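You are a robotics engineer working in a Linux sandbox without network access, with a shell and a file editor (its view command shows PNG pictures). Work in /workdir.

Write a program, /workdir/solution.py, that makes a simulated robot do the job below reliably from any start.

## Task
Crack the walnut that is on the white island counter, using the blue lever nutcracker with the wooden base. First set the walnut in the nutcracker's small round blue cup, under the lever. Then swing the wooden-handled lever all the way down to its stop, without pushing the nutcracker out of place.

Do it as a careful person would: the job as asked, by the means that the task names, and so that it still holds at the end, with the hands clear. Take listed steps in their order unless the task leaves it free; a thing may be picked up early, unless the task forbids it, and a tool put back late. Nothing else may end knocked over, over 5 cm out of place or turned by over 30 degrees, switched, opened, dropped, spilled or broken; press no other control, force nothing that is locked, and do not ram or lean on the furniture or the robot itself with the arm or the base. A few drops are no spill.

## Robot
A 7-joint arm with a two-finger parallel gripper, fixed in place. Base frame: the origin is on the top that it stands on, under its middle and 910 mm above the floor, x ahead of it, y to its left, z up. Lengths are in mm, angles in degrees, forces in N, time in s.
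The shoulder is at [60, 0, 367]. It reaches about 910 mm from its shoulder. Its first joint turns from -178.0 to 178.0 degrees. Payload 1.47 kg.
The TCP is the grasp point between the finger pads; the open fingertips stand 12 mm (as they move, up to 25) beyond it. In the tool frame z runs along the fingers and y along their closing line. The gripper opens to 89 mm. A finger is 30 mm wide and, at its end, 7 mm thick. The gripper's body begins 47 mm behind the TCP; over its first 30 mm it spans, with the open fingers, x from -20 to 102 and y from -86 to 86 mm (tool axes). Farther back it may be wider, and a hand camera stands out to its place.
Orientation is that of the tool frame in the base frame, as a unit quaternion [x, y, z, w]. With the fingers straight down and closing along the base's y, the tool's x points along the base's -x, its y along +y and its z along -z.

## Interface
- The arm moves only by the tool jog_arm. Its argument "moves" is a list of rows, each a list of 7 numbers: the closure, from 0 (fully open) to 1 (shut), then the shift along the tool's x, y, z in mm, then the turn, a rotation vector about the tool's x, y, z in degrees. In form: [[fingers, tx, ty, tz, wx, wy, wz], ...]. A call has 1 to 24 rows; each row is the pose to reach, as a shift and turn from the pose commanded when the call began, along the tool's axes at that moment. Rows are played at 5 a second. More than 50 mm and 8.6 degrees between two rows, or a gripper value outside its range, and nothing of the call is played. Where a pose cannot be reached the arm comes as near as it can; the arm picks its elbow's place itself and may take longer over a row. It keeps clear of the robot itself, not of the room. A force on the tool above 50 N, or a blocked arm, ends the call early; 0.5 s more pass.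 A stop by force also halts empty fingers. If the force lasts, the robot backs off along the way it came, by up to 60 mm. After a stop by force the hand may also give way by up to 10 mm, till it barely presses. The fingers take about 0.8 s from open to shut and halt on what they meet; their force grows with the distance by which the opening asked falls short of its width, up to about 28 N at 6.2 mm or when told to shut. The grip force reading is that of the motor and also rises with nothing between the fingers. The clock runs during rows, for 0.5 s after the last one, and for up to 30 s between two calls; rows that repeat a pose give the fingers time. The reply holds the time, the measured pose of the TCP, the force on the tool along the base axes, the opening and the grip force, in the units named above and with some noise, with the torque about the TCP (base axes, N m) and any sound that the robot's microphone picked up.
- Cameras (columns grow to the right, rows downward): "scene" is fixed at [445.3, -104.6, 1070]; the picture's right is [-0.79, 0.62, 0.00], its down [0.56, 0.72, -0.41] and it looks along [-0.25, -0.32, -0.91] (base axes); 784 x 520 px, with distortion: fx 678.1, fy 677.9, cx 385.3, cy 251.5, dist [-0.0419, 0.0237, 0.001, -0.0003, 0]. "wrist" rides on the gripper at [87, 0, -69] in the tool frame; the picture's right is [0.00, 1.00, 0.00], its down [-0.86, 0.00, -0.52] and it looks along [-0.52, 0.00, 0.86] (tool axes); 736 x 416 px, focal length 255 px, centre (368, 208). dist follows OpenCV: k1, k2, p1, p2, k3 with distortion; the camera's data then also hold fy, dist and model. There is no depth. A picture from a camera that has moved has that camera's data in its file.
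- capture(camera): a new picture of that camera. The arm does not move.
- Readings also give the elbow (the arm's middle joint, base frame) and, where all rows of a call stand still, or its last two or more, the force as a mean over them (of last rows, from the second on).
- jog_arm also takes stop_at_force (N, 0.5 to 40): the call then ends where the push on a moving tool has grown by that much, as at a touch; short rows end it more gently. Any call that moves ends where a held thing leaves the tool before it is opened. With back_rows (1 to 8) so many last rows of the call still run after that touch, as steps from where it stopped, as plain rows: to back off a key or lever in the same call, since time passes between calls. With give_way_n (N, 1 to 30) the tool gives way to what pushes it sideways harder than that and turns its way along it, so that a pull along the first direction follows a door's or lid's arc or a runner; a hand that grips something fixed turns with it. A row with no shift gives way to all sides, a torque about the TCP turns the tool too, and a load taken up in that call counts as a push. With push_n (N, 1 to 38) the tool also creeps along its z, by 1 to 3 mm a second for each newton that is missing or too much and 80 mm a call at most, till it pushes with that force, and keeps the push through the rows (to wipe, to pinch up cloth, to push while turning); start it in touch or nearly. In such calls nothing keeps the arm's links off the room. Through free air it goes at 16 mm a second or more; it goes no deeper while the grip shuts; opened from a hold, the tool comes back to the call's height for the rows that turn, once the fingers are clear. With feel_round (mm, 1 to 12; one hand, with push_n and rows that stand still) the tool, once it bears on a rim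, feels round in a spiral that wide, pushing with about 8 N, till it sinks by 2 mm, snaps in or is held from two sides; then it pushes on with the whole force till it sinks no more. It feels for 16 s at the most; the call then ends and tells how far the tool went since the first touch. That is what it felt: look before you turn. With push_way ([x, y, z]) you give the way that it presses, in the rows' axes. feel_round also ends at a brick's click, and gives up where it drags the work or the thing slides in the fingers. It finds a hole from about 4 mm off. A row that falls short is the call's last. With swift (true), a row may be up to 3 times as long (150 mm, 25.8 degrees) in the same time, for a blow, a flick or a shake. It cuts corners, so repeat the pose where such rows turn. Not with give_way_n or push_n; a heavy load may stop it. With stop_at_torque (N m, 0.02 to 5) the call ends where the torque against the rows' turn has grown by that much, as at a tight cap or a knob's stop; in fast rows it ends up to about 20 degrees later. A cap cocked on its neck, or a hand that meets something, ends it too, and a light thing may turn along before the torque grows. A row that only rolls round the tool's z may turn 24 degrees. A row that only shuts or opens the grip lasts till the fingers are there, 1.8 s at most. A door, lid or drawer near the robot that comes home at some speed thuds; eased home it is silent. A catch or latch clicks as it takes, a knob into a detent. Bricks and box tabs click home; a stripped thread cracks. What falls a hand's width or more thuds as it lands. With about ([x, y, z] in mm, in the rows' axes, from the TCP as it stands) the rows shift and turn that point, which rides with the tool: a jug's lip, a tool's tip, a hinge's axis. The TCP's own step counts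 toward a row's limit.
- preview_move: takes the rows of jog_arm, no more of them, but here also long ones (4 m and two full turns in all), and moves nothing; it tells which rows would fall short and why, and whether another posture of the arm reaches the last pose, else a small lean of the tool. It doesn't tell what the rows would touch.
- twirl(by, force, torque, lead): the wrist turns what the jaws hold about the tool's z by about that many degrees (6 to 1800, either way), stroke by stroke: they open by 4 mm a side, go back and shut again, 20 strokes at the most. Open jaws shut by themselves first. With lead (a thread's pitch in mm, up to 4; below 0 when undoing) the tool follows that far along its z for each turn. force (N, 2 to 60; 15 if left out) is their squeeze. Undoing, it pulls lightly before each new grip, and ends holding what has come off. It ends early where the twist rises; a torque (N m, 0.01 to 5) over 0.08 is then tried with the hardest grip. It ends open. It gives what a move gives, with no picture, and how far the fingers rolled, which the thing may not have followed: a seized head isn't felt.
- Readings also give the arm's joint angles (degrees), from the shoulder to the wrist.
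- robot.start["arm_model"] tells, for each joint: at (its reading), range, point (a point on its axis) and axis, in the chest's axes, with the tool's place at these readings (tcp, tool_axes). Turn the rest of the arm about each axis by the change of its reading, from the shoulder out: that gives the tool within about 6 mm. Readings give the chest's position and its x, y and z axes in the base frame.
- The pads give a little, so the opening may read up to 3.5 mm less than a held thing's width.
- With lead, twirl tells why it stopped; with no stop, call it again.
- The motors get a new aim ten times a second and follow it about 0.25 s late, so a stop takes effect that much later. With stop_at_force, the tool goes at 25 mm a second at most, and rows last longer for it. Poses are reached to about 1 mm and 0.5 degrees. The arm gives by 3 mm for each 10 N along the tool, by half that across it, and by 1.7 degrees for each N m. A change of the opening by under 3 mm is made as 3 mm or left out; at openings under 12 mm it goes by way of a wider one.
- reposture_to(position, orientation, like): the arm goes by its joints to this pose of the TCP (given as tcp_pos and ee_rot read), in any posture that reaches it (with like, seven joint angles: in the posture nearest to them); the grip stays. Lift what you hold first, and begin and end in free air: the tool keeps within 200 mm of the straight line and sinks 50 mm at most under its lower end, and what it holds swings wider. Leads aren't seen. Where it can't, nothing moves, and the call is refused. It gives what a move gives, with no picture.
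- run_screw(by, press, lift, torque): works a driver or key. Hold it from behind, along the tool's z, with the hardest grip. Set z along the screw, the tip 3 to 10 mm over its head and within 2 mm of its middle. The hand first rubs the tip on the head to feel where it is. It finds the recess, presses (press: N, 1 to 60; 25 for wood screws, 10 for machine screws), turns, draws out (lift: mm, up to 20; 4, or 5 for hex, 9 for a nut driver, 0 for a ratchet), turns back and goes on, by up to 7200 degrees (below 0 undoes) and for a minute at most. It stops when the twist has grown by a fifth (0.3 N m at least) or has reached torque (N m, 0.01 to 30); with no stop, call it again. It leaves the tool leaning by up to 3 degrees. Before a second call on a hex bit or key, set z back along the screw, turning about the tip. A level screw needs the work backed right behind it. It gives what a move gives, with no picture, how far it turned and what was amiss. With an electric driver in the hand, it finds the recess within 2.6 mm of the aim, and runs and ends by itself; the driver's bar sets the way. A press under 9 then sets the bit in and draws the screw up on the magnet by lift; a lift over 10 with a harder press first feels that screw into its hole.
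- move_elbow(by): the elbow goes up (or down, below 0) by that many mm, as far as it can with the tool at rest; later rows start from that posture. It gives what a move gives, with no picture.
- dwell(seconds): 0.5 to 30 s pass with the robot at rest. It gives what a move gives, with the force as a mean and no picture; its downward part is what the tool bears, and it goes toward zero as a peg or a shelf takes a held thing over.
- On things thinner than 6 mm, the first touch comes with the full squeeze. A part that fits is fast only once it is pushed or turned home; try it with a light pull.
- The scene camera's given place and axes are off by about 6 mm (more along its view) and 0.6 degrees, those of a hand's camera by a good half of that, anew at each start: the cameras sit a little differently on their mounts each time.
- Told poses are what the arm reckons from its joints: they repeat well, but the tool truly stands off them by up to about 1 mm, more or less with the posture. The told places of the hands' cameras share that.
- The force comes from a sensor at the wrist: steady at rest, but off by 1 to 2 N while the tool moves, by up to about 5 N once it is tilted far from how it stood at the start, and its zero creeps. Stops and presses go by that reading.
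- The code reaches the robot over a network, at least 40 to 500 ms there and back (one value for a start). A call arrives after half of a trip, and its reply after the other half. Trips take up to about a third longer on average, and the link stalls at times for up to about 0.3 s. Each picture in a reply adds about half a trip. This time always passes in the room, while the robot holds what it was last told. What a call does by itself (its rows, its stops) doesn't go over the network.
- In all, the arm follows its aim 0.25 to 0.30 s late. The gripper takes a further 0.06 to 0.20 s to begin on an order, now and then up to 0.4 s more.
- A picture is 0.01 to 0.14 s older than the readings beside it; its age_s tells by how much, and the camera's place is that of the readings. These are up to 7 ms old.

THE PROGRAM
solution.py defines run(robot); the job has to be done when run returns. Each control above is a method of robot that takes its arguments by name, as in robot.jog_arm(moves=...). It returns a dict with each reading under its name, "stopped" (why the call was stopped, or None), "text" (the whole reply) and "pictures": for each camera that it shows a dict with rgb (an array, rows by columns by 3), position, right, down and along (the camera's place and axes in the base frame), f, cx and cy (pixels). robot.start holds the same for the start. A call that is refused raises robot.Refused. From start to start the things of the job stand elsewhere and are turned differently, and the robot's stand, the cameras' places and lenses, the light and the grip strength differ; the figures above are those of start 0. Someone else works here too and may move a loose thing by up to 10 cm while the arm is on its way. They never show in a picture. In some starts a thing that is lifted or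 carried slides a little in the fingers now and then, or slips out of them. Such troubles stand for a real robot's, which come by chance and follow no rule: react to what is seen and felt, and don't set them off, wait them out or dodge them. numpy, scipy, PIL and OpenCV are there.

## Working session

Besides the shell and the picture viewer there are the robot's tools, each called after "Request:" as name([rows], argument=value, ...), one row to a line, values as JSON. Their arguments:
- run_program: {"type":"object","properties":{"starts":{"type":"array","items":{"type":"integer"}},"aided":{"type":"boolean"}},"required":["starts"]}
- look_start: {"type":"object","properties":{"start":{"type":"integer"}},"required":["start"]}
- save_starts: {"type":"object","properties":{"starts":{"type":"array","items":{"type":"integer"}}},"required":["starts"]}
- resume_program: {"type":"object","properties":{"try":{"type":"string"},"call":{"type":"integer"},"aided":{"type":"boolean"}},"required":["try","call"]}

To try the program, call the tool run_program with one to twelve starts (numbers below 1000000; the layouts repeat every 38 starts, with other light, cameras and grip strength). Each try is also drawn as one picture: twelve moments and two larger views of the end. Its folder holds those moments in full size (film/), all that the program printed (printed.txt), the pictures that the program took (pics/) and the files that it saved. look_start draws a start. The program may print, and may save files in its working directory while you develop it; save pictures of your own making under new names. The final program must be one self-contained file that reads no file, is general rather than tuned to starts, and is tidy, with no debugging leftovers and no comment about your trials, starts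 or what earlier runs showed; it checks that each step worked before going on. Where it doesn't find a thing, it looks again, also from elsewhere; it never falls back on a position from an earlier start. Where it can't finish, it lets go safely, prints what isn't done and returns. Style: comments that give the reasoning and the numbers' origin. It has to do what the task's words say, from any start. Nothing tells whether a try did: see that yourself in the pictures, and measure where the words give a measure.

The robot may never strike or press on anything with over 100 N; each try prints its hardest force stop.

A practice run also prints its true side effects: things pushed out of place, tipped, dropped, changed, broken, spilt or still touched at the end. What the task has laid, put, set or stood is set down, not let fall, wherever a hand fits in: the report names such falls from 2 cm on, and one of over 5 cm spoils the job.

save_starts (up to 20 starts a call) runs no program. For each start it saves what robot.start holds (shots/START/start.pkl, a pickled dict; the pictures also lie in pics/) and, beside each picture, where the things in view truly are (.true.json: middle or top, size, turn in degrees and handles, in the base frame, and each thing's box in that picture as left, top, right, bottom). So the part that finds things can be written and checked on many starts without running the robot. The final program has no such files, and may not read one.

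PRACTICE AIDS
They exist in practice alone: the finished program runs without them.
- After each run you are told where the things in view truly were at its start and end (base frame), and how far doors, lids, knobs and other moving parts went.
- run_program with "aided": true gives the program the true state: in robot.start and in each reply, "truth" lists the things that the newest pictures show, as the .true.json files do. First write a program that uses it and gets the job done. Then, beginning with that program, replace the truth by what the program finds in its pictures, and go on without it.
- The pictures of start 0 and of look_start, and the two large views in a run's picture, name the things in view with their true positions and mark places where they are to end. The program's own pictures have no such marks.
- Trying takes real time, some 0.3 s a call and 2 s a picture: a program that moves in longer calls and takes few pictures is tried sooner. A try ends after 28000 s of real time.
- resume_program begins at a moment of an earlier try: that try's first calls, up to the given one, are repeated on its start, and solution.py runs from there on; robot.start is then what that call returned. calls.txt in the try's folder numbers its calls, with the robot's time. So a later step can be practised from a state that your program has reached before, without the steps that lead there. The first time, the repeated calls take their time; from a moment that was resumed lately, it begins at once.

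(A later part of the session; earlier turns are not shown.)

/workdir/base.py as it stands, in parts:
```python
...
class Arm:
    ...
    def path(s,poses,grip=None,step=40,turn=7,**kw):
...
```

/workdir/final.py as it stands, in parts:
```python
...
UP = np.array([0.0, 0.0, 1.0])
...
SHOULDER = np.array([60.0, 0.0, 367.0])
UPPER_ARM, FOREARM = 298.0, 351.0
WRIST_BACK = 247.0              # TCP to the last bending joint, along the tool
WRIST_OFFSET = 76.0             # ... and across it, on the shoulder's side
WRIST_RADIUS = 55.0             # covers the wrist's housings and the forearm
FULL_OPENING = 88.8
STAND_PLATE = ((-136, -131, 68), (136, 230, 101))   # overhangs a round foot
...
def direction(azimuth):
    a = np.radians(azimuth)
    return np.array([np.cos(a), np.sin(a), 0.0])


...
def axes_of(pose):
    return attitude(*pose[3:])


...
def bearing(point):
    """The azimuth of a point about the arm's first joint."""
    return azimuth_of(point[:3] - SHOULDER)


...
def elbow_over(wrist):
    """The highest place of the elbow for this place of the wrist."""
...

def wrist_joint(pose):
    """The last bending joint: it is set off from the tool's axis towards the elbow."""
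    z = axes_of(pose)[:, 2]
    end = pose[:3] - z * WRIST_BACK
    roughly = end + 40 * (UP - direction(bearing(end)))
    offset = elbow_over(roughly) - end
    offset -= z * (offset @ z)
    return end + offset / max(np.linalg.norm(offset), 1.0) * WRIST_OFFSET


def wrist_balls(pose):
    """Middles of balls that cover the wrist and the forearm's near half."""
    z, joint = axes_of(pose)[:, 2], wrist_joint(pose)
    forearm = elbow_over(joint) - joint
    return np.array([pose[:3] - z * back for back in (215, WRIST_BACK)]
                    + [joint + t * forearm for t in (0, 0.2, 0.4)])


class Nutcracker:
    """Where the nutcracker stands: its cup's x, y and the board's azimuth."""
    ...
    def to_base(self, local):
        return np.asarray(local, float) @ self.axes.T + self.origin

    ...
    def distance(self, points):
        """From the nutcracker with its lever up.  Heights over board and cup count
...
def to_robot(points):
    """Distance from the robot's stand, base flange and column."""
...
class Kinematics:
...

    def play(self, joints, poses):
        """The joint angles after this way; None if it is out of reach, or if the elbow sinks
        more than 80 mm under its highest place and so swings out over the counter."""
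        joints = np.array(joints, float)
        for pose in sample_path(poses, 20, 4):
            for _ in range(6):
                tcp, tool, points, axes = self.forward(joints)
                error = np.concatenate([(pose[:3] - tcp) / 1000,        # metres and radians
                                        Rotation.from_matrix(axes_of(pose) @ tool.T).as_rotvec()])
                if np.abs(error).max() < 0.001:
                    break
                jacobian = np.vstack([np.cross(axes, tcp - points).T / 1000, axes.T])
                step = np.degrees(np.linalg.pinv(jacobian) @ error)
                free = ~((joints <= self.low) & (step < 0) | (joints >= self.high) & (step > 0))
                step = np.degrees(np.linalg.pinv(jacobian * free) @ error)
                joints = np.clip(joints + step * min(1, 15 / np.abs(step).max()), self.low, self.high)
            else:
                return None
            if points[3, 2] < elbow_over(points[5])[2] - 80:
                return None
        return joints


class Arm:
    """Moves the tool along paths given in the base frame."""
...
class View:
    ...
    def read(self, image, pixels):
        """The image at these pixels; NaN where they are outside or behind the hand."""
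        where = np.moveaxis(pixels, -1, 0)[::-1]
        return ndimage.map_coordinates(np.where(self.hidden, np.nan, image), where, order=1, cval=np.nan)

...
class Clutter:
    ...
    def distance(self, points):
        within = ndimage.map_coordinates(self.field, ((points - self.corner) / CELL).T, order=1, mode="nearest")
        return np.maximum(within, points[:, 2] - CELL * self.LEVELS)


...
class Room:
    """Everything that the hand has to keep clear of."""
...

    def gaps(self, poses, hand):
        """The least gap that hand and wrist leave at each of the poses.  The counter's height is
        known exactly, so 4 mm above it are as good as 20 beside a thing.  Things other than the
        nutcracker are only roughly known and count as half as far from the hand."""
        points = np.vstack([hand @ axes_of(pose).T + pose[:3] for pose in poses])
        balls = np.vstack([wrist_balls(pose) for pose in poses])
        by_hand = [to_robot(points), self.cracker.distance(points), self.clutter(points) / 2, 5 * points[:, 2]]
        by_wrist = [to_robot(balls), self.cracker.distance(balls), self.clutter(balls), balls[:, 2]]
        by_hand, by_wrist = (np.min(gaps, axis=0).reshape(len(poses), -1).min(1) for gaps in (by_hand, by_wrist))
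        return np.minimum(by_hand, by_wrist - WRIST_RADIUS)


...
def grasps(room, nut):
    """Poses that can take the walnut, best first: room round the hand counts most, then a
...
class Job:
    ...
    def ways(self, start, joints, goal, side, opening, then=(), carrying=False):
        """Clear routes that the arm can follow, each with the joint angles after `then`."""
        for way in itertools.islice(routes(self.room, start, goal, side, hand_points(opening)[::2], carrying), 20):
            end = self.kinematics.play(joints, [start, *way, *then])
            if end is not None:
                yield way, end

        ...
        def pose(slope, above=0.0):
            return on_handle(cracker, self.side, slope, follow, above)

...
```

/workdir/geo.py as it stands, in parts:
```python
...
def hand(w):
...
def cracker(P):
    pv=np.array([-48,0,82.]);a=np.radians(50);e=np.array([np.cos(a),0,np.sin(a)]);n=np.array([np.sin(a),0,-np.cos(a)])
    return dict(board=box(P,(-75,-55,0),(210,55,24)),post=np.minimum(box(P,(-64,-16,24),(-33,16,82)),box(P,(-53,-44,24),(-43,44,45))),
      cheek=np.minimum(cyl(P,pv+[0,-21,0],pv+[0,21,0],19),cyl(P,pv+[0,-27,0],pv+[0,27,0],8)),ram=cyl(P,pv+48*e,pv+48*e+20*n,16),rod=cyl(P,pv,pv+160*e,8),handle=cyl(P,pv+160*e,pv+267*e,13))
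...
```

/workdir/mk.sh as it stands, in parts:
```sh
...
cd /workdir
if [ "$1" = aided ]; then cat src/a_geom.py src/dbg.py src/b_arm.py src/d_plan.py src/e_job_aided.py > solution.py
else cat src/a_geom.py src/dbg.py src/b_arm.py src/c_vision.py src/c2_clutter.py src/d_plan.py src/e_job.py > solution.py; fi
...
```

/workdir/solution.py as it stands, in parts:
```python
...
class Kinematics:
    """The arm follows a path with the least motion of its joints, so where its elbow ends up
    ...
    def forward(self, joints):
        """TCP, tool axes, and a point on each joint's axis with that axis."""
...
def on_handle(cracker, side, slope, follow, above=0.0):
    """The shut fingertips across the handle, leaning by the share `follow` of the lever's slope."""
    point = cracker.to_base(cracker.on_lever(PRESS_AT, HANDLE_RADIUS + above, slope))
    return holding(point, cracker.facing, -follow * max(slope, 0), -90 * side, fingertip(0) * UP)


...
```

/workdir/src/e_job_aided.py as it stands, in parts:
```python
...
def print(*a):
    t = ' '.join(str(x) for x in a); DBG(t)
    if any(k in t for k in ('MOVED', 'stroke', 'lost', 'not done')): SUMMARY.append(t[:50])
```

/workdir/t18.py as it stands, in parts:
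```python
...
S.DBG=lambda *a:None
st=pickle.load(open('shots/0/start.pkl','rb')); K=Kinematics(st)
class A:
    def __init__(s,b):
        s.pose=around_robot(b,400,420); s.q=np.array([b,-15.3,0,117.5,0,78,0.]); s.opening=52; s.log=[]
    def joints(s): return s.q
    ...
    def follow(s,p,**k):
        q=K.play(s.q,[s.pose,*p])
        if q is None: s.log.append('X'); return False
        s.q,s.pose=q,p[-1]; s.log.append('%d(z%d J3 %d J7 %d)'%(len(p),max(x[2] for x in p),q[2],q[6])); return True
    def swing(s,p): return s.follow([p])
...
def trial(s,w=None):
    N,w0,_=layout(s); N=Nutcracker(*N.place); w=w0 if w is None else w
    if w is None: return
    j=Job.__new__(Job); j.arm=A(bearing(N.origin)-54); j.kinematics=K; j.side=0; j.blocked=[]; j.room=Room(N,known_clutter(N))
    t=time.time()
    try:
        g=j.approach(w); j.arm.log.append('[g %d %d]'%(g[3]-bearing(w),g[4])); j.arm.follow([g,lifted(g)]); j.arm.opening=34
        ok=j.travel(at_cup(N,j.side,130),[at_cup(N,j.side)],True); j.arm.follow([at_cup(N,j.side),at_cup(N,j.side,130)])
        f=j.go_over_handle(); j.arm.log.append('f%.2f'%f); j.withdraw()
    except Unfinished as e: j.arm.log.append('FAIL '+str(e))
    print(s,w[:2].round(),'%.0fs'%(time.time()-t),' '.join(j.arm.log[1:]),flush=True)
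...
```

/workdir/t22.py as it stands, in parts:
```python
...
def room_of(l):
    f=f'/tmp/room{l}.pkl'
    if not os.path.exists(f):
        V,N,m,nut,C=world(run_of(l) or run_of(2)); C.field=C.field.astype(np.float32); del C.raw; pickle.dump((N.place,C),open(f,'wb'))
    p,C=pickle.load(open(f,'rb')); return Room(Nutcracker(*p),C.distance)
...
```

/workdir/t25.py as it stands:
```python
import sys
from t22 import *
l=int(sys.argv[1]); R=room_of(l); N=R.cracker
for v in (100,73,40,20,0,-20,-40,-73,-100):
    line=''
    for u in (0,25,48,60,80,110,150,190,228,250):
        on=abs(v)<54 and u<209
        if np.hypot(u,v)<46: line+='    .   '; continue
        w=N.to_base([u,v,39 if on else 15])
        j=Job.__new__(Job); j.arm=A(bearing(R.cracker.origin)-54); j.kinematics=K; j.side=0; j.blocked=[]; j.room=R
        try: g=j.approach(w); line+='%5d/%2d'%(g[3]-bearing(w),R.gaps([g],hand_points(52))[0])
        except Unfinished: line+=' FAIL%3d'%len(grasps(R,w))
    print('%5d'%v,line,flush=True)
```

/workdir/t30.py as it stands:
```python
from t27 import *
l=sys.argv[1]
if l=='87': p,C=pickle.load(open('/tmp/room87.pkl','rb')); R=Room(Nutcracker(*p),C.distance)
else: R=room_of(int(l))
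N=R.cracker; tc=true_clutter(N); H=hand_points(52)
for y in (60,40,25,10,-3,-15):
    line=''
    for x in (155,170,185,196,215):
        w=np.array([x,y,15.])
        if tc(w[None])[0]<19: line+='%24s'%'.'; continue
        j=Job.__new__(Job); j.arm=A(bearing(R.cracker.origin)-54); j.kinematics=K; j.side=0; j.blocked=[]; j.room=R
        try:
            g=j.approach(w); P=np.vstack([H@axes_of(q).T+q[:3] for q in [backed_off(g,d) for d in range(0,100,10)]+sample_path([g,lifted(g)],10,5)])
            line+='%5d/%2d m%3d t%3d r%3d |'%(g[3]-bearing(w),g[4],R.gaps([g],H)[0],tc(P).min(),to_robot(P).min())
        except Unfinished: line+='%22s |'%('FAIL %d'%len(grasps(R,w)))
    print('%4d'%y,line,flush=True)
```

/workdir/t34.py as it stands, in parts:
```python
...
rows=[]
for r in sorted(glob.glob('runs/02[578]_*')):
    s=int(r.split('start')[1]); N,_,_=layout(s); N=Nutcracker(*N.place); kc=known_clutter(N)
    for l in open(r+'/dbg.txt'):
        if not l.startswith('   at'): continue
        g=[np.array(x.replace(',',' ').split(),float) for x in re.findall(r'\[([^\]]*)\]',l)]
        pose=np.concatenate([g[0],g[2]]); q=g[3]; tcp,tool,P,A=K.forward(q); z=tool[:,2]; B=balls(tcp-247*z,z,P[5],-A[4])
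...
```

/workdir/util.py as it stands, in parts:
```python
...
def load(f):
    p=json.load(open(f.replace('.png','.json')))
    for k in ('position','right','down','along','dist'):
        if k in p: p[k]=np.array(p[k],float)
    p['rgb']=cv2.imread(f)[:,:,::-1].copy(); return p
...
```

```bash
cd /workdir && cp final.py final_v1.py && python3 - <<'EOF'
s=open('solution.py').read()
def rep(a,b):
    global s
    assert s.count(a)==1,(s.count(a),a)
    s=s.replace(a,b)
rep('''WRIST_RADIUS = 55.0             # covers the wrist's housings and the forearm
''','''WRIST_RADIUS = 40.0             # of the wrist's housings and the forearm
''')
rep('''def wrist_joint(pose):
    """The last bending joint: it is set off from the tool's axis towards the elbow."""
    z = axes_of(pose)[:, 2]
    end = pose[:3] - z * WRIST_BACK
    roughly = end + 40 * (UP - direction(bearing(end)))
    offset = elbow_over(roughly) - end
    offset -= z * (offset @ z)
    return end + offset / max(np.linalg.norm(offset), 1.0) * WRIST_OFFSET


def wrist_balls(pose):
    """Middles of balls that cover the wrist and the forearm's near half."""
    z, joint = axes_of(pose)[:, 2], wrist_joint(pose)
    forearm = elbow_over(joint) - joint
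    return np.array([pose[:3] - z * back for back in (215, WRIST_BACK)]
                    + [joint + t * forearm for t in (0, 0.2, 0.4)])
''','''def square_to(v, axis):
    """The direction of the part of v that is square to the axis."""
    v = v - axis * (v @ axis)
    return v / max(np.linalg.norm(v), 1e-6)


def forearm_from(joint):
    """The forearm's direction from the wrist.  It is cranked: its tube passes 13 degrees outside the elbow."""
    toward = (elbow_over(joint) - joint) / FOREARM
    return toward * np.cos(np.radians(13)) + square_to(joint - SHOULDER, toward) * np.sin(np.radians(13))


def wrist_joint(pose):
    """The last bending joint with the elbow on top: it is set off from the tool's axis towards the forearm."""
    z = axes_of(pose)[:, 2]
    end = pose[:3] - z * WRIST_BACK
    roughly = end + 40 * (UP - direction(bearing(end)))
    return end + WRIST_OFFSET * square_to(forearm_from(roughly), z)


def wrist_balls(pose, joint, forearm):
    """Middles of balls that cover the wrist and the forearm's near half.  The last bending
    joint's housing stands out to one side, on a bracket from the forearm."""
    z = axes_of(pose)[:, 2]
    end = pose[:3] - z * WRIST_BACK
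    aside = np.cross(joint - end, z) / WRIST_OFFSET
    return np.array([end + 32 * z, end, joint, joint + 48 * aside, joint + 40 * aside + 65 * forearm,
                     joint + 70 * forearm, joint + 140 * forearm])
''')
rep('''    def play(self, joints, poses):
        """The joint angles after this way; None if it is out of reach, or if the elbow sinks
        more than 80 mm under its highest place and so swings out over the counter."""
        joints = np.array(joints, float)
''','''    def play(self, joints, poses, room):
        """The joint angles after this way.  None if it is out of reach, if the elbow sinks more than
        80 mm under its highest place and so swings out over the counter, or if the wrist comes
        within 15 mm of a thing without having been that near before."""
        joints, balls = np.array(joints, float), []
''')
rep('''            if points[3, 2] < elbow_over(points[5])[2] - 80:
                return None
        return joints
''','''            if points[3, 2] < elbow_over(points[5])[2] - 80:
                return None
            balls.append(wrist_balls(pose, points[5], -axes[4]))
        gaps = room.wrist_gaps(balls)
        return joints if gaps.min() >= min(15, gaps[0] - 2) else None
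''')
rep('''    def gaps(self, poses, hand):
        """The least gap that hand and wrist leave at each of the poses.  The counter's height is
        known exactly, so 4 mm above it are as good as 20 beside a thing.  Things other than the
        nutcracker are only roughly known and count as half as far from the hand."""
        points = np.vstack([hand @ axes_of(pose).T + pose[:3] for pose in poses])
        balls = np.vstack([wrist_balls(pose) for pose in poses])
        by_hand = [to_robot(points), self.cracker.distance(points), self.clutter(points) / 2, 5 * points[:, 2]]
        by_wrist = [to_robot(balls), self.cracker.distance(balls), self.clutter(balls), balls[:, 2]]
        by_hand, by_wrist = (np.min(gaps, axis=0).reshape(len(poses), -1).min(1) for gaps in (by_hand, by_wrist))
        return np.minimum(by_hand, by_wrist - WRIST_RADIUS)
''','''    def wrist_gaps(self, wrists):
        """The least gap that each of these sets of the wrist's balls leaves."""
        balls = np.vstack(wrists)
        gaps = [to_robot(balls), self.cracker.distance(balls), self.clutter(balls), balls[:, 2]]
        return np.min(gaps, axis=0).reshape(len(wrists), -1).min(1) - WRIST_RADIUS

    def gaps(self, poses, hand):
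        """The least gap that hand and wrist leave at each of the poses.  The counter's height is
        known exactly, so 4 mm above it are as good as 20 beside a thing.  Things other than the
        nutcracker are only roughly known and count as half as far from the hand.  The wrist
        needs 15 mm more, as it swings with the elbow."""
        points = np.vstack([hand @ axes_of(pose).T + pose[:3] for pose in poses])
        gaps = [to_robot(points), self.cracker.distance(points), self.clutter(points) / 2, 5 * points[:, 2]]
        wrists = [wrist_balls(pose, joint, forearm_from(joint)) for pose, joint in zip(poses, map(wrist_joint, poses))]
        return np.minimum(np.min(gaps, axis=0).reshape(len(poses), -1).min(1), self.wrist_gaps(wrists) - 15)
''')
rep('''self.kinematics.play(joints, [start, *way, *then])''','''self.kinematics.play(joints, [start, *way, *then], self.room)''')
open('solution.py','w').write(s)
EOF
cat t22.py; echo ----; cat t27.py; echo ----; cat devtruth.py; awk 'length>120' solution.py
```

```text
import sys,glob,pickle,os
from rl import *
from devtruth import layout,known_clutter
from t18 import A,K
def run_of(l):
    for r in sorted(glob.glob('runs/02[3-9]_*')):
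        if int(r.split('start')[1])%38==l and os.path.exists(r+'/log.json'): return r
def room_of(l):
    f=f'/tmp/room{l}.pkl'
    if not os.path.exists(f):
        V,N,m,nut,C=world(run_of(l) or run_of(2)); C.field=C.field.astype(np.float32); del C.raw; pickle.dump((N.place,C),open(f,'wb'))
    p,C=pickle.load(open(f,'rb')); return Room(Nutcracker(*p),C.distance)
def samples(l,n):
    N,w0,_=layout(l); N=Nutcracker(*N.place); rng=np.random.default_rng(l); kc=known_clutter(N); out=[]
    while len(out)<n:
        w=w0+rng.uniform(45,100)*direction(rng.uniform(0,360)); q=N.to_local(w); P=np.array([w,w+60*UP])
        if min(kc(w[None])[0],to_robot(P).min(),to_box(q,*BOARD))>18 and q[1]<215: out.append(w)
    return out
if __name__=='__main__':
    for l in range(int(sys.argv[1]),38,2):
        R=room_of(l)
        for w in samples(l,8):
            j=Job.__new__(Job); j.arm=A(bearing(R.cracker.origin)-54); j.kinematics=K; j.side=0; j.blocked=[]; j.room=R
            try: g=j.approach(w); res='ok %d %d gap %.1f'%(g[3]-bearing(w),g[4],R.gaps([g],hand_points(52))[0])
            except Unfinished: res='FAIL %d'%len(grasps(R,w))
            print(l,w[:2].round(),R.cracker.to_local(w)[:2].round(),res,flush=True)
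----
import sys,json,glob
from t22 import *
from util import load
def true_clutter(N):
    g=N.to_base([471,-170,0]); kc=known_clutter(N)
    import devtruth
    def f(P):
        q=N.to_local(P)
        rest=np.min([to_cylinder(q,np.array([u,v,0.]),np.array([u,v,h*1.]),r) for u,v,r,h in devtruth.CL[1:]],0)
        rad=np.linalg.norm((P-g)[:,:2],axis=1)-(30+6*np.clip(P[:,2]/88,0,1)); ax=P[:,2]-89
        return np.minimum(rest,np.hypot(np.maximum(rad,0),np.maximum(ax,0))+np.minimum(np.maximum(rad,ax),0))
    return f
def best(R,w,opening,grip,rolls=(0,)):
    hand=hand_points(opening)[::2]; out=[]
    for lean in (70,65,55,45,35,20,10,0):
      for roll in rolls:
        for t in range(-245,245,5):
            if abs(t)<50: continue
            p=holding(w,bearing(w)+t,lean,roll,grip=grip)
            if abs(t+wrap(bearing(w)-bearing(backed_off(p,WRIST_BACK))))>205: continue
            [g]=R.gaps([p],hand)
            if g>-8: out.append((min(g,*R.gaps([backed_off(p,d) for d in (25,55,100)],hand)),t,lean,roll))
    return max(out,default=(-9,0,0,0))
if __name__=='__main__':
    l=int(sys.argv[1]); R=room_of(l); N=R.cracker; tc=true_clutter(N); RT=Room(N,lambda P:2*tc(P))
    g=N.to_base([471,-170,0]); print(g.round())
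    for z in (10,30,60,85):
        print('z',z,'map radius by azimuth',[round(float(min(r for r in np.arange(20,80,.5) if R.clutter((g+r*direction(a)+z*UP)[None])[0]>0)),1) for a in range(120,331,30)])
    for y in (70,50,30,10,-10,-30):
        line=''
        for x in (155,170,185,200,215,230):
            w=np.array([x,y,15.])
            if tc(w[None])[0]<19: line+='%22s'%'.'; continue
            a=best(R,w,52,GRIP); b=best(RT,w,52,GRIP); c=best(RT,w,44,GRIP+[0,0,4])
            line+='%4d%4d%4d(%4d/%2d) '%(a[0],b[0],c[0],c[1],c[2])
        print('%4d'%y,line,flush=True)
----
import json,pickle,numpy as np
exec(open('src/a_geom.py').read())
def truth(s):
    T={}
    for c in ('scene','wrist'):
        for x in json.load(open(f'shots/{s}/pics/000_{c}.true.json'))['things']: T[x['name']]=x
    return T
def layout(s):
    T=truth(s%38); a=T.get('nutcracker anvil')
    if a is None:
        l=T['nutcracker lever']; ax=np.array(l['axis']); yaw=round(azimuth_of(ax)/45)*45-90; o=np.array(l['pivot'])+48*direction(yaw)
        N=Nutcracker(o[0],o[1],yaw)
    else: N=Nutcracker(*a['top'][:2],a['yaw']-90)
    return N,(np.array(T['walnut']['centre']) if 'walnut' in T else None),T.get('walnut',{}).get('yaw')
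CL=[(471,-170,36,90),(415,-269,36,36),(500,-290,36,36),(111,-221,52,126),(74,-156,12,110),(-100,-306,125,150),(300,-569,70,222)]
def known_clutter(N):
    def f(P):
        q=N.to_local(P)
        return np.min([to_cylinder(q,np.array([u,v,0.]),np.array([u,v,h*1.]),r) for u,v,r,h in CL],0)
    return f
```

```bash
cd /workdir && export OMP_NUM_THREADS=1 && sed -i 's/within 15 mm of a thing without having been that near before/within 10 mm of a thing and nearer than it starts/; s/return joints if gaps.min() >= min(15, gaps\[0\] - 2) else None/return joints if gaps.min() >= min(10, gaps[0] - 2) else None/' solution.py && cat > t35.py <<'EOF'
import re,glob,pickle,numpy as np,sys
from solution import *
K=Kinematics(pickle.load(open('shots/0/start.pkl','rb')))
E=[]
for r in sorted(glob.glob('runs/02[578]_*')):
    for l in open(r+'/dbg.txt'):
        if not l.startswith('   at'): continue
        g=[np.array(x.replace(',',' ').split(),float) for x in re.findall(r'\[([^\]]*)\]',l)]
        pose=np.concatenate([g[0],g[2]]); q=g[3]; tcp,tool,P,A=K.forward(q)
        if pose[2]>330: continue
        j=wrist_joint(pose)
        E.append(np.linalg.norm(wrist_balls(pose,j,forearm_from(j))-wrist_balls(pose,P[5],-A[4]),axis=1))
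print(np.percentile(E,[50,75,90,97,100],axis=0).round())
EOF
python3 t35.py
python3 - <<'EOF'
s=open('/workdir/t18.py').read()
s=s.replace("q=K.play(s.q,[s.pose,*p])","q=K.play(s.q,[s.pose,*p],s); s.least.append(s.g)")
s=s.replace("s.opening=52; s.log=[]","s.opening=52; s.log=[]; s.least=[]; s.room=None; s.g=999\n    def wrist_gaps(s,b):\n        s.g=s.room.wrist_gaps(b).min() if s.room else 999; return np.full(len(b),99.)")
s=s.replace("'%d(z%d J3 %d J7 %d)'%(len(p),max(x[2] for x in p),q[2],q[6])","'%d(z%d J3 %d J7 %d w%d)'%(len(p),max(x[2] for x in p),q[2],q[6],s.g)")
s=s.replace("    t=time.time()\n","    j.arm.room=j.room; t=time.time()\n")
s=s.replace("j.arm.log.append('f%.2f'%f);","j.arm.log.append('f%.2f'%f); top=j.arm.pose; j.arm.follow([on_handle(N,j.side,sl,f) for sl in (50,35,15,-7,15,35,50)]+[top]);")
open('/workdir/t18.py','w').write(s)
EOF
(python3 t18.py 0 > /tmp/t18_0.txt 2>&1 &) ; timeout 560 python3 t18.py 1 > /tmp/t18_1.txt 2>&1; sleep 10; sort -n /tmp/t18_0.txt /tmp/t18_1.txt | sed -E 's/ J3 [-0-9]+ J7 [-0-9]+//g'
```

```text
[[  0.   0.   5.   5.   6.   6.   7.]
 [  0.   0.   7.   8.  13.  14.  23.]
 [  0.   0.  15.  17.  27.  25.  36.]
 [  0.   0.  25.  30.  45.  41.  59.]
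 [  0.   0. 242. 265. 219. 192. 145.]]
0 [ 141. -199.] 13s 3(z400 w170) [g 95 55] 2(z60 w112) 2(z74 w65) 2(z74 w53) 3(z400 w82) f0.60 8(z316 w22) 1(z400 w232) 1(z420 w261) R
1 [ 212. -308.] 12s 3(z400 w170) [g 80 55] 2(z60 w112) 1(z74 w65) 2(z74 w53) 3(z400 w82) f0.60 8(z316 w22) 1(z400 w232) 1(z420 w261) R
2 [ 120. -211.] 11s 3(z400 w147) [g 90 55] 2(z60 w100) 2(z74 w65) 2(z74 w53) 3(z400 w82) f0.60 8(z316 w22) 1(z400 w232) 1(z420 w261) R
3 [  93. -196.] 10s 3(z400 w170) [g 110 55] 2(z60 w112) 2(z74 w65) 2(z74 w53) 3(z400 w82) f0.60 8(z316 w22) 1(z400 w232) 1(z420 w261) R
4 [  77. -159.] 9s 3(z400 w97) [g 140 55] 2(z60 w102) 1(z74 w84) 2(z74 w52) 3(z400 w94) f0.45 8(z317 w22) 1(z400 w226) 1(z420 w261) R
5 [ 248. -212.] 12s 3(z400 w170) [g 80 55] 2(z60 w112) 2(z74 w65) 2(z74 w53) 3(z400 w82) f0.60 8(z316 w22) 1(z400 w232) 1(z420 w261) R
6 [ 155. -276.] 10s 3(z400 w170) [g 80 55] 2(z60 w112) 1(z74 w97) 2(z74 w52) 3(z400 w111) f0.45 8(z317 w22) 1(z400 w226) 1(z420 w261) R
7 [ 163. -277.] 12s 3(z400 w170) [g 80 55] 2(z60 w112) 2(z74 w65) 2(z74 w53) 3(z400 w82) f0.60 8(z316 w22) 1(z400 w232) 1(z420 w261) R
8 [ 143. -298.] 12s 3(z400 w170) [g 80 55] 2(z60 w112) 2(z74 w65) 2(z74 w53) 3(z400 w82) f0.60 8(z316 w22) 1(z400 w232) 1(z420 w261) R
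9 [ 240. -293.] 10s 3(z400 w170) [g 80 55] 2(z60 w112) 1(z74 w97) 2(z74 w52) 3(z400 w111) f0.45 8(z317 w22) 1(z400 w226) 1(z420 w261) R
10 [175.  -4.] 7s 3(z400 w32) [g 120 55] 2(z60 w55) 2(z74 w65) 2(z74 w53) 3(z400 w82) f0.60 8(z316 w22) 1(z400 w232) 1(z420 w261) R
11 [228. -69.] 12s 3(z400 w85) [g 115 55] 2(z60 w86) 2(z74 w65) 2(z74 w53) 3(z400 w82) f0.60 8(z316 w22) 1(z400 w232) 1(z420 w261) R
12 [168. -10.] 9s 3(z220 w28) [g 135 55] 2(z60 w64) 1(z74 w65) 2(z74 w53) 3(z400 w82) f0.60 8(z316 w22) 1(z400 w232) 1(z420 w261) R
13 [ 337. -171.] 10s 3(z400 w170) [g 80 55] 2(z60 w112) 1(z74 w97) 2(z74 w52) 3(z400 w111) f0.45 8(z317 w22) 1(z400 w226) 1(z420 w261) R
14 [  86. -158.] 9s 3(z400 w99) [g 135 55] 2(z60 w104) 1(z74 w84) 2(z74 w52) 3(z400 w94) f0.45 8(z317 w22) 1(z400 w226) 1(z420 w261) R
15 [ 236. -377.] 10s 2(z400 w170) [g 80 55] 2(z60 w112) 1(z74 w65) 2(z74 w53) 3(z400 w82) f0.60 8(z316 w22) 1(z400 w232) 1(z420 w261) R
16 [160. -21.] 12s 3(z220 w27) [g 145 60] 2(z56 w47) 1(z74 w65) 2(z74 w53) 3(z400 w82) f0.60 8(z316 w22) 1(z400 w232) 1(z420 w261) R
17 [ 258. -125.] 12s 3(z400 w170) [g 90 55] 2(z60 w112) 2(z74 w65) 2(z74 w53) 3(z400 w82) f0.60 8(z316 w22) 1(z400 w232) 1(z420 w261) R
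18 [ 187. -110.] 16s 3(z400 w57) [g -130 55] 2(z60 w68) 1(z74 w68) 2(z74 w58) 3(z400 w92) f0.60 8(z316 w22) 1(z400 w232) 1(z420 w261) R
19 [ 313. -183.] 9s 3(z400 w170) [g 80 55] 2(z60 w112) 1(z74 w97) 2(z74 w52) 3(z400 w111) f0.45 8(z317 w22) 1(z400 w226) 1(z420 w261) R
20 [165. -42.] 7s 3(z400 w52) [g 150 65] 2(z51 w71) 1(z74 w97) 2(z74 w52) 3(z400 w111) f0.45 8(z317 w22) 1(z400 w226) 1(z420 w261) R
21 [  46. -193.] 10s 3(z400 w170) [g 125 55] 2(z60 w107) 1(z74 w114) 2(z74 w52) 2(z400 w138) f0.30 8(z318 w22) 1(z400 w221) 1(z420 w261) R
22 [  27. -187.] 11s 3(z400 w38) [g -120 55] 2(z60 w76) 1(z74 w67) 2(z74 w59) 3(z400 w91) f0.45 8(z317 w22) 1(z400 w226) 1(z420 w261) R
23 [ 284. -114.] 11s 3(z400 w170) [g 80 55] 2(z60 w105) 1(z74 w97) 2(z74 w52) 3(z400 w111) f0.45 8(z317 w22) 1(z400 w226) 1(z420 w261) R
24 [  86. -190.] 9s 3(z400 w170) [g 115 55] 2(z60 w112) 2(z74 w65) 2(z74 w53) 3(z400 w82) f0.60 8(z316 w22) 1(z400 w232) 1(z420 w261) R
25 [159. -59.] 7s 3(z400 w39) [g 165 65] 2(z51 w56) 1(z74 w86) 2(z74 w52) 3(z400 w111) f0.45 8(z317 w22) 1(z400 w226) 1(z420 w261) R
26 [ 233. -112.] 12s 3(z400 w136) [g 115 55] 2(z60 w112) 1(z74 w65) 2(z74 w53) 3(z400 w82) f0.60 8(z316 w22) 1(z400 w232) 1(z420 w261) R
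27 [ 203. -367.] 10s 2(z400 w170) [g 80 55] 2(z60 w112) 1(z74 w97) 2(z74 w52) 3(z400 w111) f0.45 8(z317 w22) 1(z400 w226) 1(z420 w261) R
28 [ 104. -243.] 13s 3(z400 w119) [g 80 55] 2(z60 w84) 2(z74 w65) 2(z74 w53) 3(z400 w82) f0.60 8(z316 w22) 1(z400 w232) 1(z420 w261) R
29 [ 201. -247.] 11s 3(z400 w170) [g 80 55] 2(z60 w112) 1(z74 w97) 2(z74 w52) 3(z400 w111) f0.45 8(z317 w22) 1(z400 w226) 1(z420 w261) R
30 [ 304. -117.] 11s 3(z400 w170) [g 80 55] 2(z60 w107) 2(z74 w97) 2(z74 w52) 3(z400 w111) f0.45 8(z317 w22) 1(z400 w226) 1(z420 w261) R
31 [ 286. -148.] 11s 3(z400 w170) [g 80 55] 2(z60 w112) 2(z74 w65) 2(z74 w53) 3(z400 w82) f0.60 8(z316 w22) 1(z400 w232) 1(z420 w261) R
32 [  93. -170.] 8s 3(z400 w170) [g 125 55] 2(z60 w112) 1(z74 w97) 2(z74 w52) 3(z400 w111) f0.45 8(z317 w22) 1(z400 w226) 1(z420 w261) R
33 [165. -24.] 10s 3(z220 w24) [g 145 60] 2(z56 w43) 1(z74 w64) 2(z74 w53) 3(z400 w82) f0.60 8(z316 w22) 1(z400 w232) 1(z420 w261) R
34 [  61. -191.] 10s 3(z400 w170) [g 120 55] 2(z60 w112) 2(z74 w65) 2(z74 w53) 3(z400 w82) f0.60 8(z316 w22) 1(z400 w232) 1(z420 w261) R
35 [ 180. -193.] 12s 3(z400 w170) [g 90 55] 2(z60 w112) 1(z74 w97) 2(z74 w52) 3(z400 w111) f0.45 8(z317 w22) 1(z400 w226) 1(z420 w261) R
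36 [ 229. -378.] 10s 2(z400 w170) [g 80 55] 2(z60 w112) 1(z74 w65) 2(z74 w53) 3(z400 w82) f0.60 8(z316 w22) 1(z400 w232) 1(z420 w261) R
37 [ 180. -323.] 11s 3(z400 w170) [g 80 55] 2(z60 w112) 1(z74 w65) 2(z74 w53) 3(z400 w82) f0.60 8(z316 w22) 1(z400 w232) 1(z420 w261) R
```

```bash
cd /workdir && export OMP_NUM_THREADS=1 && (timeout 570 python3 t25.py 2 > /tmp/t25.txt 2>&1 &) ; timeout 280 python3 t30.py 87;  timeout 280 python3 t30.py 20; cat /tmp/t25.txt
```

```text
  60                 FAIL 0 |                FAIL 0 |                FAIL 0 |                       .                       .
  40                 FAIL 0 |                FAIL 0 |                FAIL 0 |                       .                       .
  25                 FAIL 0 |                FAIL 0 |                FAIL 0 |                       .                       .
  10   120/60 m  0 t  5 r  0 |  115/55 m  1 t  4 r -1 |                FAIL 0 |                FAIL 0 |                       .
  -3   135/65 m  4 t 11 r  5 |  130/55 m  4 t 11 r  6 |  115/55 m  1 t  4 r  2 |  105/65 m -1 t  1 r  5 |   90/65 m  2 t  8 r  2 |
 -15   145/65 m  8 t 19 r  8 |  135/60 m  8 t 20 r  9 |  120/60 m  5 t 14 r  5 |  110/65 m  4 t 13 r  5 |  100/65 m  7 t 17 r 11 |
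  60  -185/35 m  1 t  0 r  5 | -205/20 m  1 t  3 r  3 | -205/20 m  1 t  2 r 15 | -140/45 m  0 t 10 r 10 | -110/35 m -1 t  1 r  4 |
  40  -170/35 m  0 t -1 r  0 |                FAIL 0 |                FAIL 0 |                FAIL 0 |                FAIL 0 |
  25                 FAIL 0 |                FAIL 0 |                FAIL 0 |                FAIL 0 |                FAIL 0 |
  10                 FAIL 0 |                FAIL 0 |                FAIL 0 |                FAIL 0 |                FAIL 0 |
  -3   125/65 m  0 t -1 r  0 |  115/65 m  2 t  6 r -1 |  110/65 m  2 t  7 r  2 |  105/55 m  0 t  2 r  1 |                FAIL 0 |
 -15   135/65 m  2 t  4 r  2 |  125/65 m  5 t 12 r  2 |  120/65 m  5 t 12 r  9 |  115/55 m  2 t  6 r  6 |   95/55 m -1 t -7 r  4 |
  100    80/20   80/20   80/20   80/20   80/20   85/22   85/21   85/21   80/22   80/22
   73    95/ 6  100/ 7  100/ 8  100/ 8  100/ 8  100/ 8  100/ 7  100/ 9   70/22   80/20
   40     .      65/18   75/18   80/19   80/19   80/19   80/19   80/19 -165/13 -145/21
   20     .       .      50/13   50/19   80/19   80/19   80/19   80/19 -170/ 8 -155/21
    0     .       .      50/-2   50/ 7   65/19   80/19   80/19   80/19 -170/ 6  160/20
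  -20     .       .    FAIL  0   50/ 2   55/19   80/19   80/19   80/19 -175/ 6  160/21
```

Request:
resume_program(try="032_start92", call=65)

```text
start 92: the program ran to its end; ended at 285 s after 77 calls; force stops 0; side effects: none; picture: runs/034_start92/film.png
truly, at the start (base frame, mm): walnut middle [160.0, -21.0, 15.0], turned -79.0 degrees; nutcracker anvil top [446.0, -403.0, 32.0], turned -135.0 degrees; nutcracker lever middle [406.0, -364.0, 204.0], turned to -0.0 degrees (shut 0.0, open 55.0)
truly, at the end (base frame, mm): nutcracker anvil top [446.0, -403.0, 32.0], turned -135.0 degrees; nutcracker lever middle [406.0, -364.0, 204.0], turned to -0.0 degrees (shut 0.0, open 55.0); nutcracker middle [398.0, -355.0, 51.0], turned -135.0 degrees; batter jug middle [518.0, -188.0, 63.0], turned -105.0 degrees
truly, parts that move: nutcracker lever turns from 0 (shut) to 55 (open) degrees: -0 at the start, -0 to 55 on the way, -0 at the end; waffle iron lid turns from 0 (shut) to 102 (open) degrees: -0 at the start, -0 to -0 on the way, -0 at the end; waffle iron switch turns from 0 (shut) to 44 (open) degrees: -0 at the start, -0 to -0 on the way, -0 at the end; citrus press lever turns from 0 (shut) to 55 (open) degrees: -0 at the start, -0 to -0 on the way, -0 at the end; napkin drawer slides from 0 (shut) to 316 (open) mm: 0 at the start, 0 to 0 on the way, 0 at the end
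The walnut is cracked: the lever has been down to its stop.
```

```bash
cd /workdir && cat /tmp/t25.txt; ls runs/034_start92 runs/033_start92; tail -30 runs/034_start92/calls.txt | cut -c1-250; echo; cat runs/033_start92/printed.txt | cut -c1-600 | head -40
```

```text
  100    80/20   80/20   80/20   80/20   80/20   85/22   85/21   85/21   80/22   80/22
   73    95/ 6  100/ 7  100/ 8  100/ 8  100/ 8  100/ 8  100/ 7  100/ 9   70/22   80/20
   40     .      65/18   75/18   80/19   80/19   80/19   80/19   80/19 -165/13 -145/21
   20     .       .      50/13   50/19   80/19   80/19   80/19   80/19 -170/ 8 -155/21
    0     .       .      50/-2   50/ 7   65/19   80/19   80/19   80/19 -170/ 6  160/20
  -20     .       .    FAIL  0   50/ 2   55/19   80/19   80/19   80/19 -175/ 6  160/21
  -40     .    FAIL  0   50/ 0   75/ 4   65/19   80/19   80/19   80/19  170/13  150/22
  -73  FAIL  0 FAIL  0 FAIL  0 FAIL  0 FAIL  0 FAIL  0   75/ 0   85/ 6  -70/20  -75/21
 -100   130/ 4  140/ 1 -110/ 2   50/ 1   55/ 7   70/12   80/17   75/22   80/21   80/22
runs/033_start92:
calls.txt
film
film.png
pics
printed.txt
solution.py

runs/034_start92:
calls.txt
film
film.png
pics
printed.txt
solution.py
113 220.0 s capture
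114 222.1 s jog_arm
115 224.0 s preview_move
116 229.3 s jog_arm
117 234.7 s jog_arm
118 234.8 s capture
119 238.0 s jog_arm
120 239.8 s jog_arm
121 241.6 s jog_arm
122 243.4 s jog_arm
123 245.2 s jog_arm
124 246.9 s jog_arm
125 248.1 s jog_arm
126 249.3 s jog_arm
127 253.3 s jog_arm
128 256.4 s jog_arm
129 258.2 s jog_arm
130 260.0 s jog_arm
131 261.8 s jog_arm
132 263.6 s jog_arm
133 265.3 s jog_arm
134 268.3 s jog_arm
135 270.9 s jog_arm
136 274.7 s jog_arm
137 274.7 s capture
138 274.9 s preview_move
139 280.3 s jog_arm
140 281.1 s jog_arm
141 283.8 s jog_arm
142 284.6 s reposture_to

clock: 143.4
tcp_pos: [296.3, -224.2, 71.8]
ee_rot: [0.097, 0.95, 0.03, -0.296]
ft_force: [0.6, 0.2, -0.2]
torque: [-0.03, 0.11, 0.03]
gripper_width: 52.0
grip_force: 0.0
joint angles: [-51.6, 29.0, 15.9, 128.5, -24.5, 59.1, 175.6]
elbow: [187.0, -137.0, 599.1]
joints allow a turn about the tool's z of: [0.0, -360.0]
the forearm leant on something, up to 46 N
chest position: [-0.1, 0.2, 366.9]
chest axes: [[1.0, 0.0, 0.0], [0.0, 1.0, 0.0], [0.0, 0.0, 1.0]]
hardest press of base, trunk or arm so far: 41 N
stops so far: 1
stopped in row 7: the arm was blocked (forearm on something outside); the commanded pose is now the measured one
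```

View /workdir/runs/034_start92/film.png

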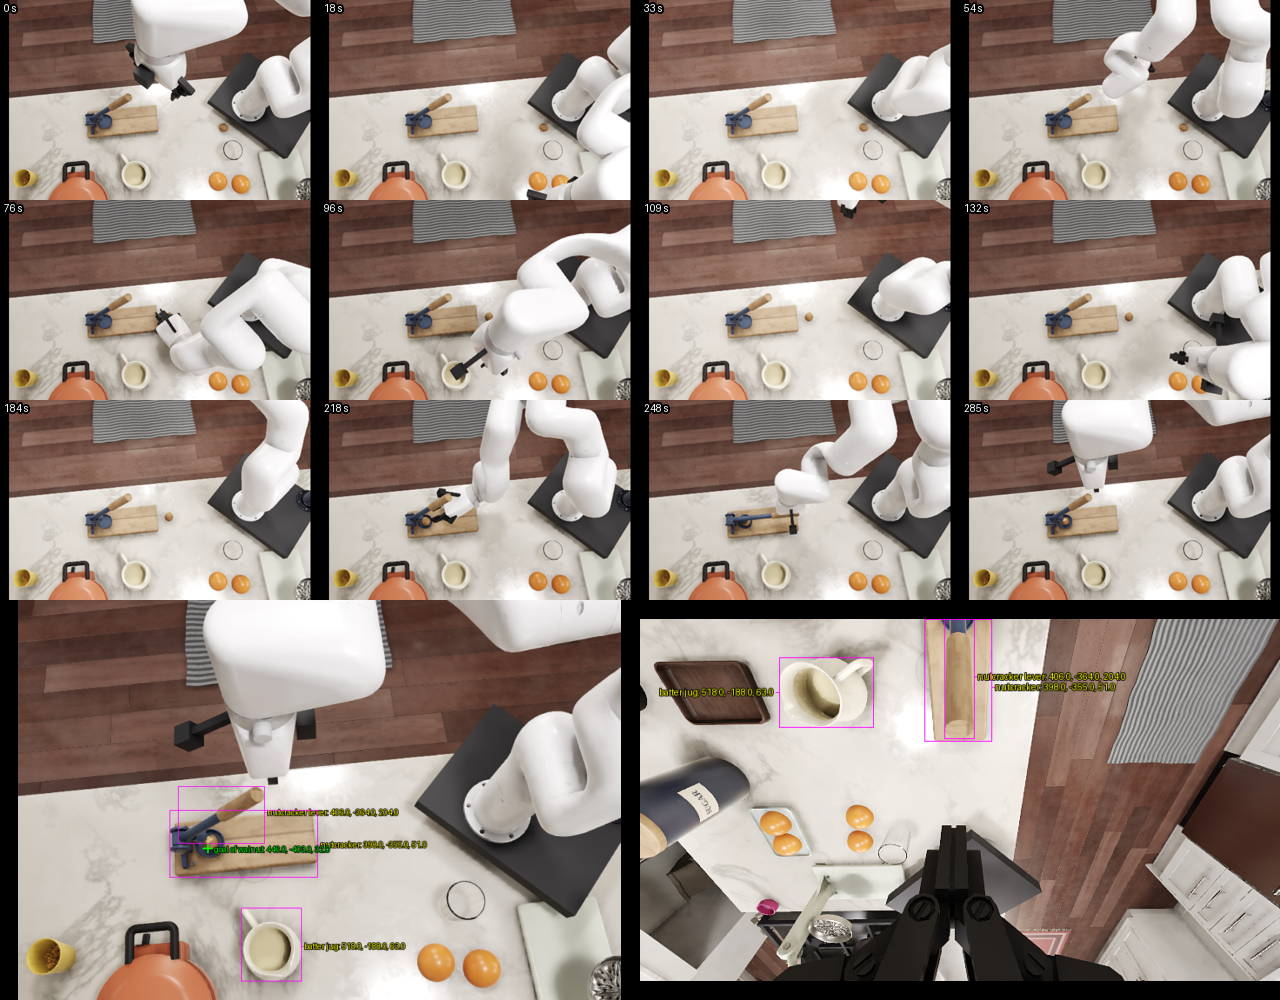

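```bash
cd /workdir && export OMP_NUM_THREADS=1 && cp solution.py final.py && cat > wrap_tail.txt <<'EOF'


_run = run


def run(robot):
    class Spy:
        last = None

        def __getattr__(self, name):
            value = getattr(robot, name)
            if name in ("jog_arm", "reposture_to"):
                def call(**kw):
                    reply = value(**kw)
                    for line in reply["text"].splitlines():
                        if any(w in line for w in ("leant", "hardest", "blocked", "sound", "thud", "fell", "left the")) and line != Spy.last:
                            print(reply["clock"], line[:110])
                            if "hardest" in line:
                                Spy.last = line
                    return reply
                return call
            return value
    _run(Spy())
EOF
cat final.py wrap_tail.txt > solution.py
mkdir -p /tmp/v1 && cp final_v1.py /tmp/v1/solution.py && cat > /tmp/t36.py <<'EOF'
import sys,pickle,numpy as np,importlib.util
sys.path.insert(0,'/workdir')
from t22 import room_of
import final_v1 as A, final as B
R=room_of(2); N=R.cracker
for M in (A,B):
    r=M.Room(M.Nutcracker(*N.place),R.clutter)
    for v in (-73,-85):
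        print(M.__name__,v,[len(M.grasps(r,N.to_base([u,v,15]))) for u in (0,25,48,60,80,110,150)],flush=True)
EOF
timeout 400 python3 /tmp/t36.py
```

```text
final_v1 -73 [6, 7, 4, 3, 1, 1, 8]
final_v1 -85 [11, 11, 10, 8, 9, 25, 63]
final -73 [0, 0, 0, 0, 0, 0, 6]
final -85 [0, 0, 0, 0, 0, 7, 59]
```

Request:
resume_program(try="032_start92", call=65)

```text
start 92: the program ran to its end; ended at 276 s after 77 calls; force stops 0; side effects: none; picture: runs/035_start92/film.png
truly, at the start (base frame, mm): walnut middle [160.0, -21.0, 15.0], turned -79.0 degrees; nutcracker anvil top [446.0, -403.0, 32.0], turned -135.0 degrees; nutcracker lever middle [406.0, -364.0, 204.0], turned to -0.0 degrees (shut 0.0, open 55.0)
truly, at the end (base frame, mm): nutcracker anvil top [446.0, -403.0, 32.0], turned -135.0 degrees; nutcracker lever middle [406.0, -364.0, 204.0], turned to -0.0 degrees (shut 0.0, open 55.0); nutcracker middle [398.0, -355.0, 51.0], turned -135.0 degrees; batter jug middle [518.0, -188.0, 63.0], turned -105.0 degrees
truly, parts that move: nutcracker lever turns from 0 (shut) to 55 (open) degrees: -0 at the start, -0 to 55 on the way, -0 at the end; waffle iron lid turns from 0 (shut) to 102 (open) degrees: -0 at the start, -0 to -0 on the way, -0 at the end; citrus press lever turns from 0 (shut) to 55 (open) degrees: -0 at the start, -0 to -0 on the way, -0 at the end; napkin drawer slides from 0 (shut) to 316 (open) mm: 0 at the start, 0 to 0 on the way, 0 at the end; waffle iron switch turns from 0 (shut) to 44 (open) degrees: -0 at the start, -0 to -0 on the way, -0 at the end
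259.7 heard: thud
The walnut is cracked: the lever has been down to its stop.
```

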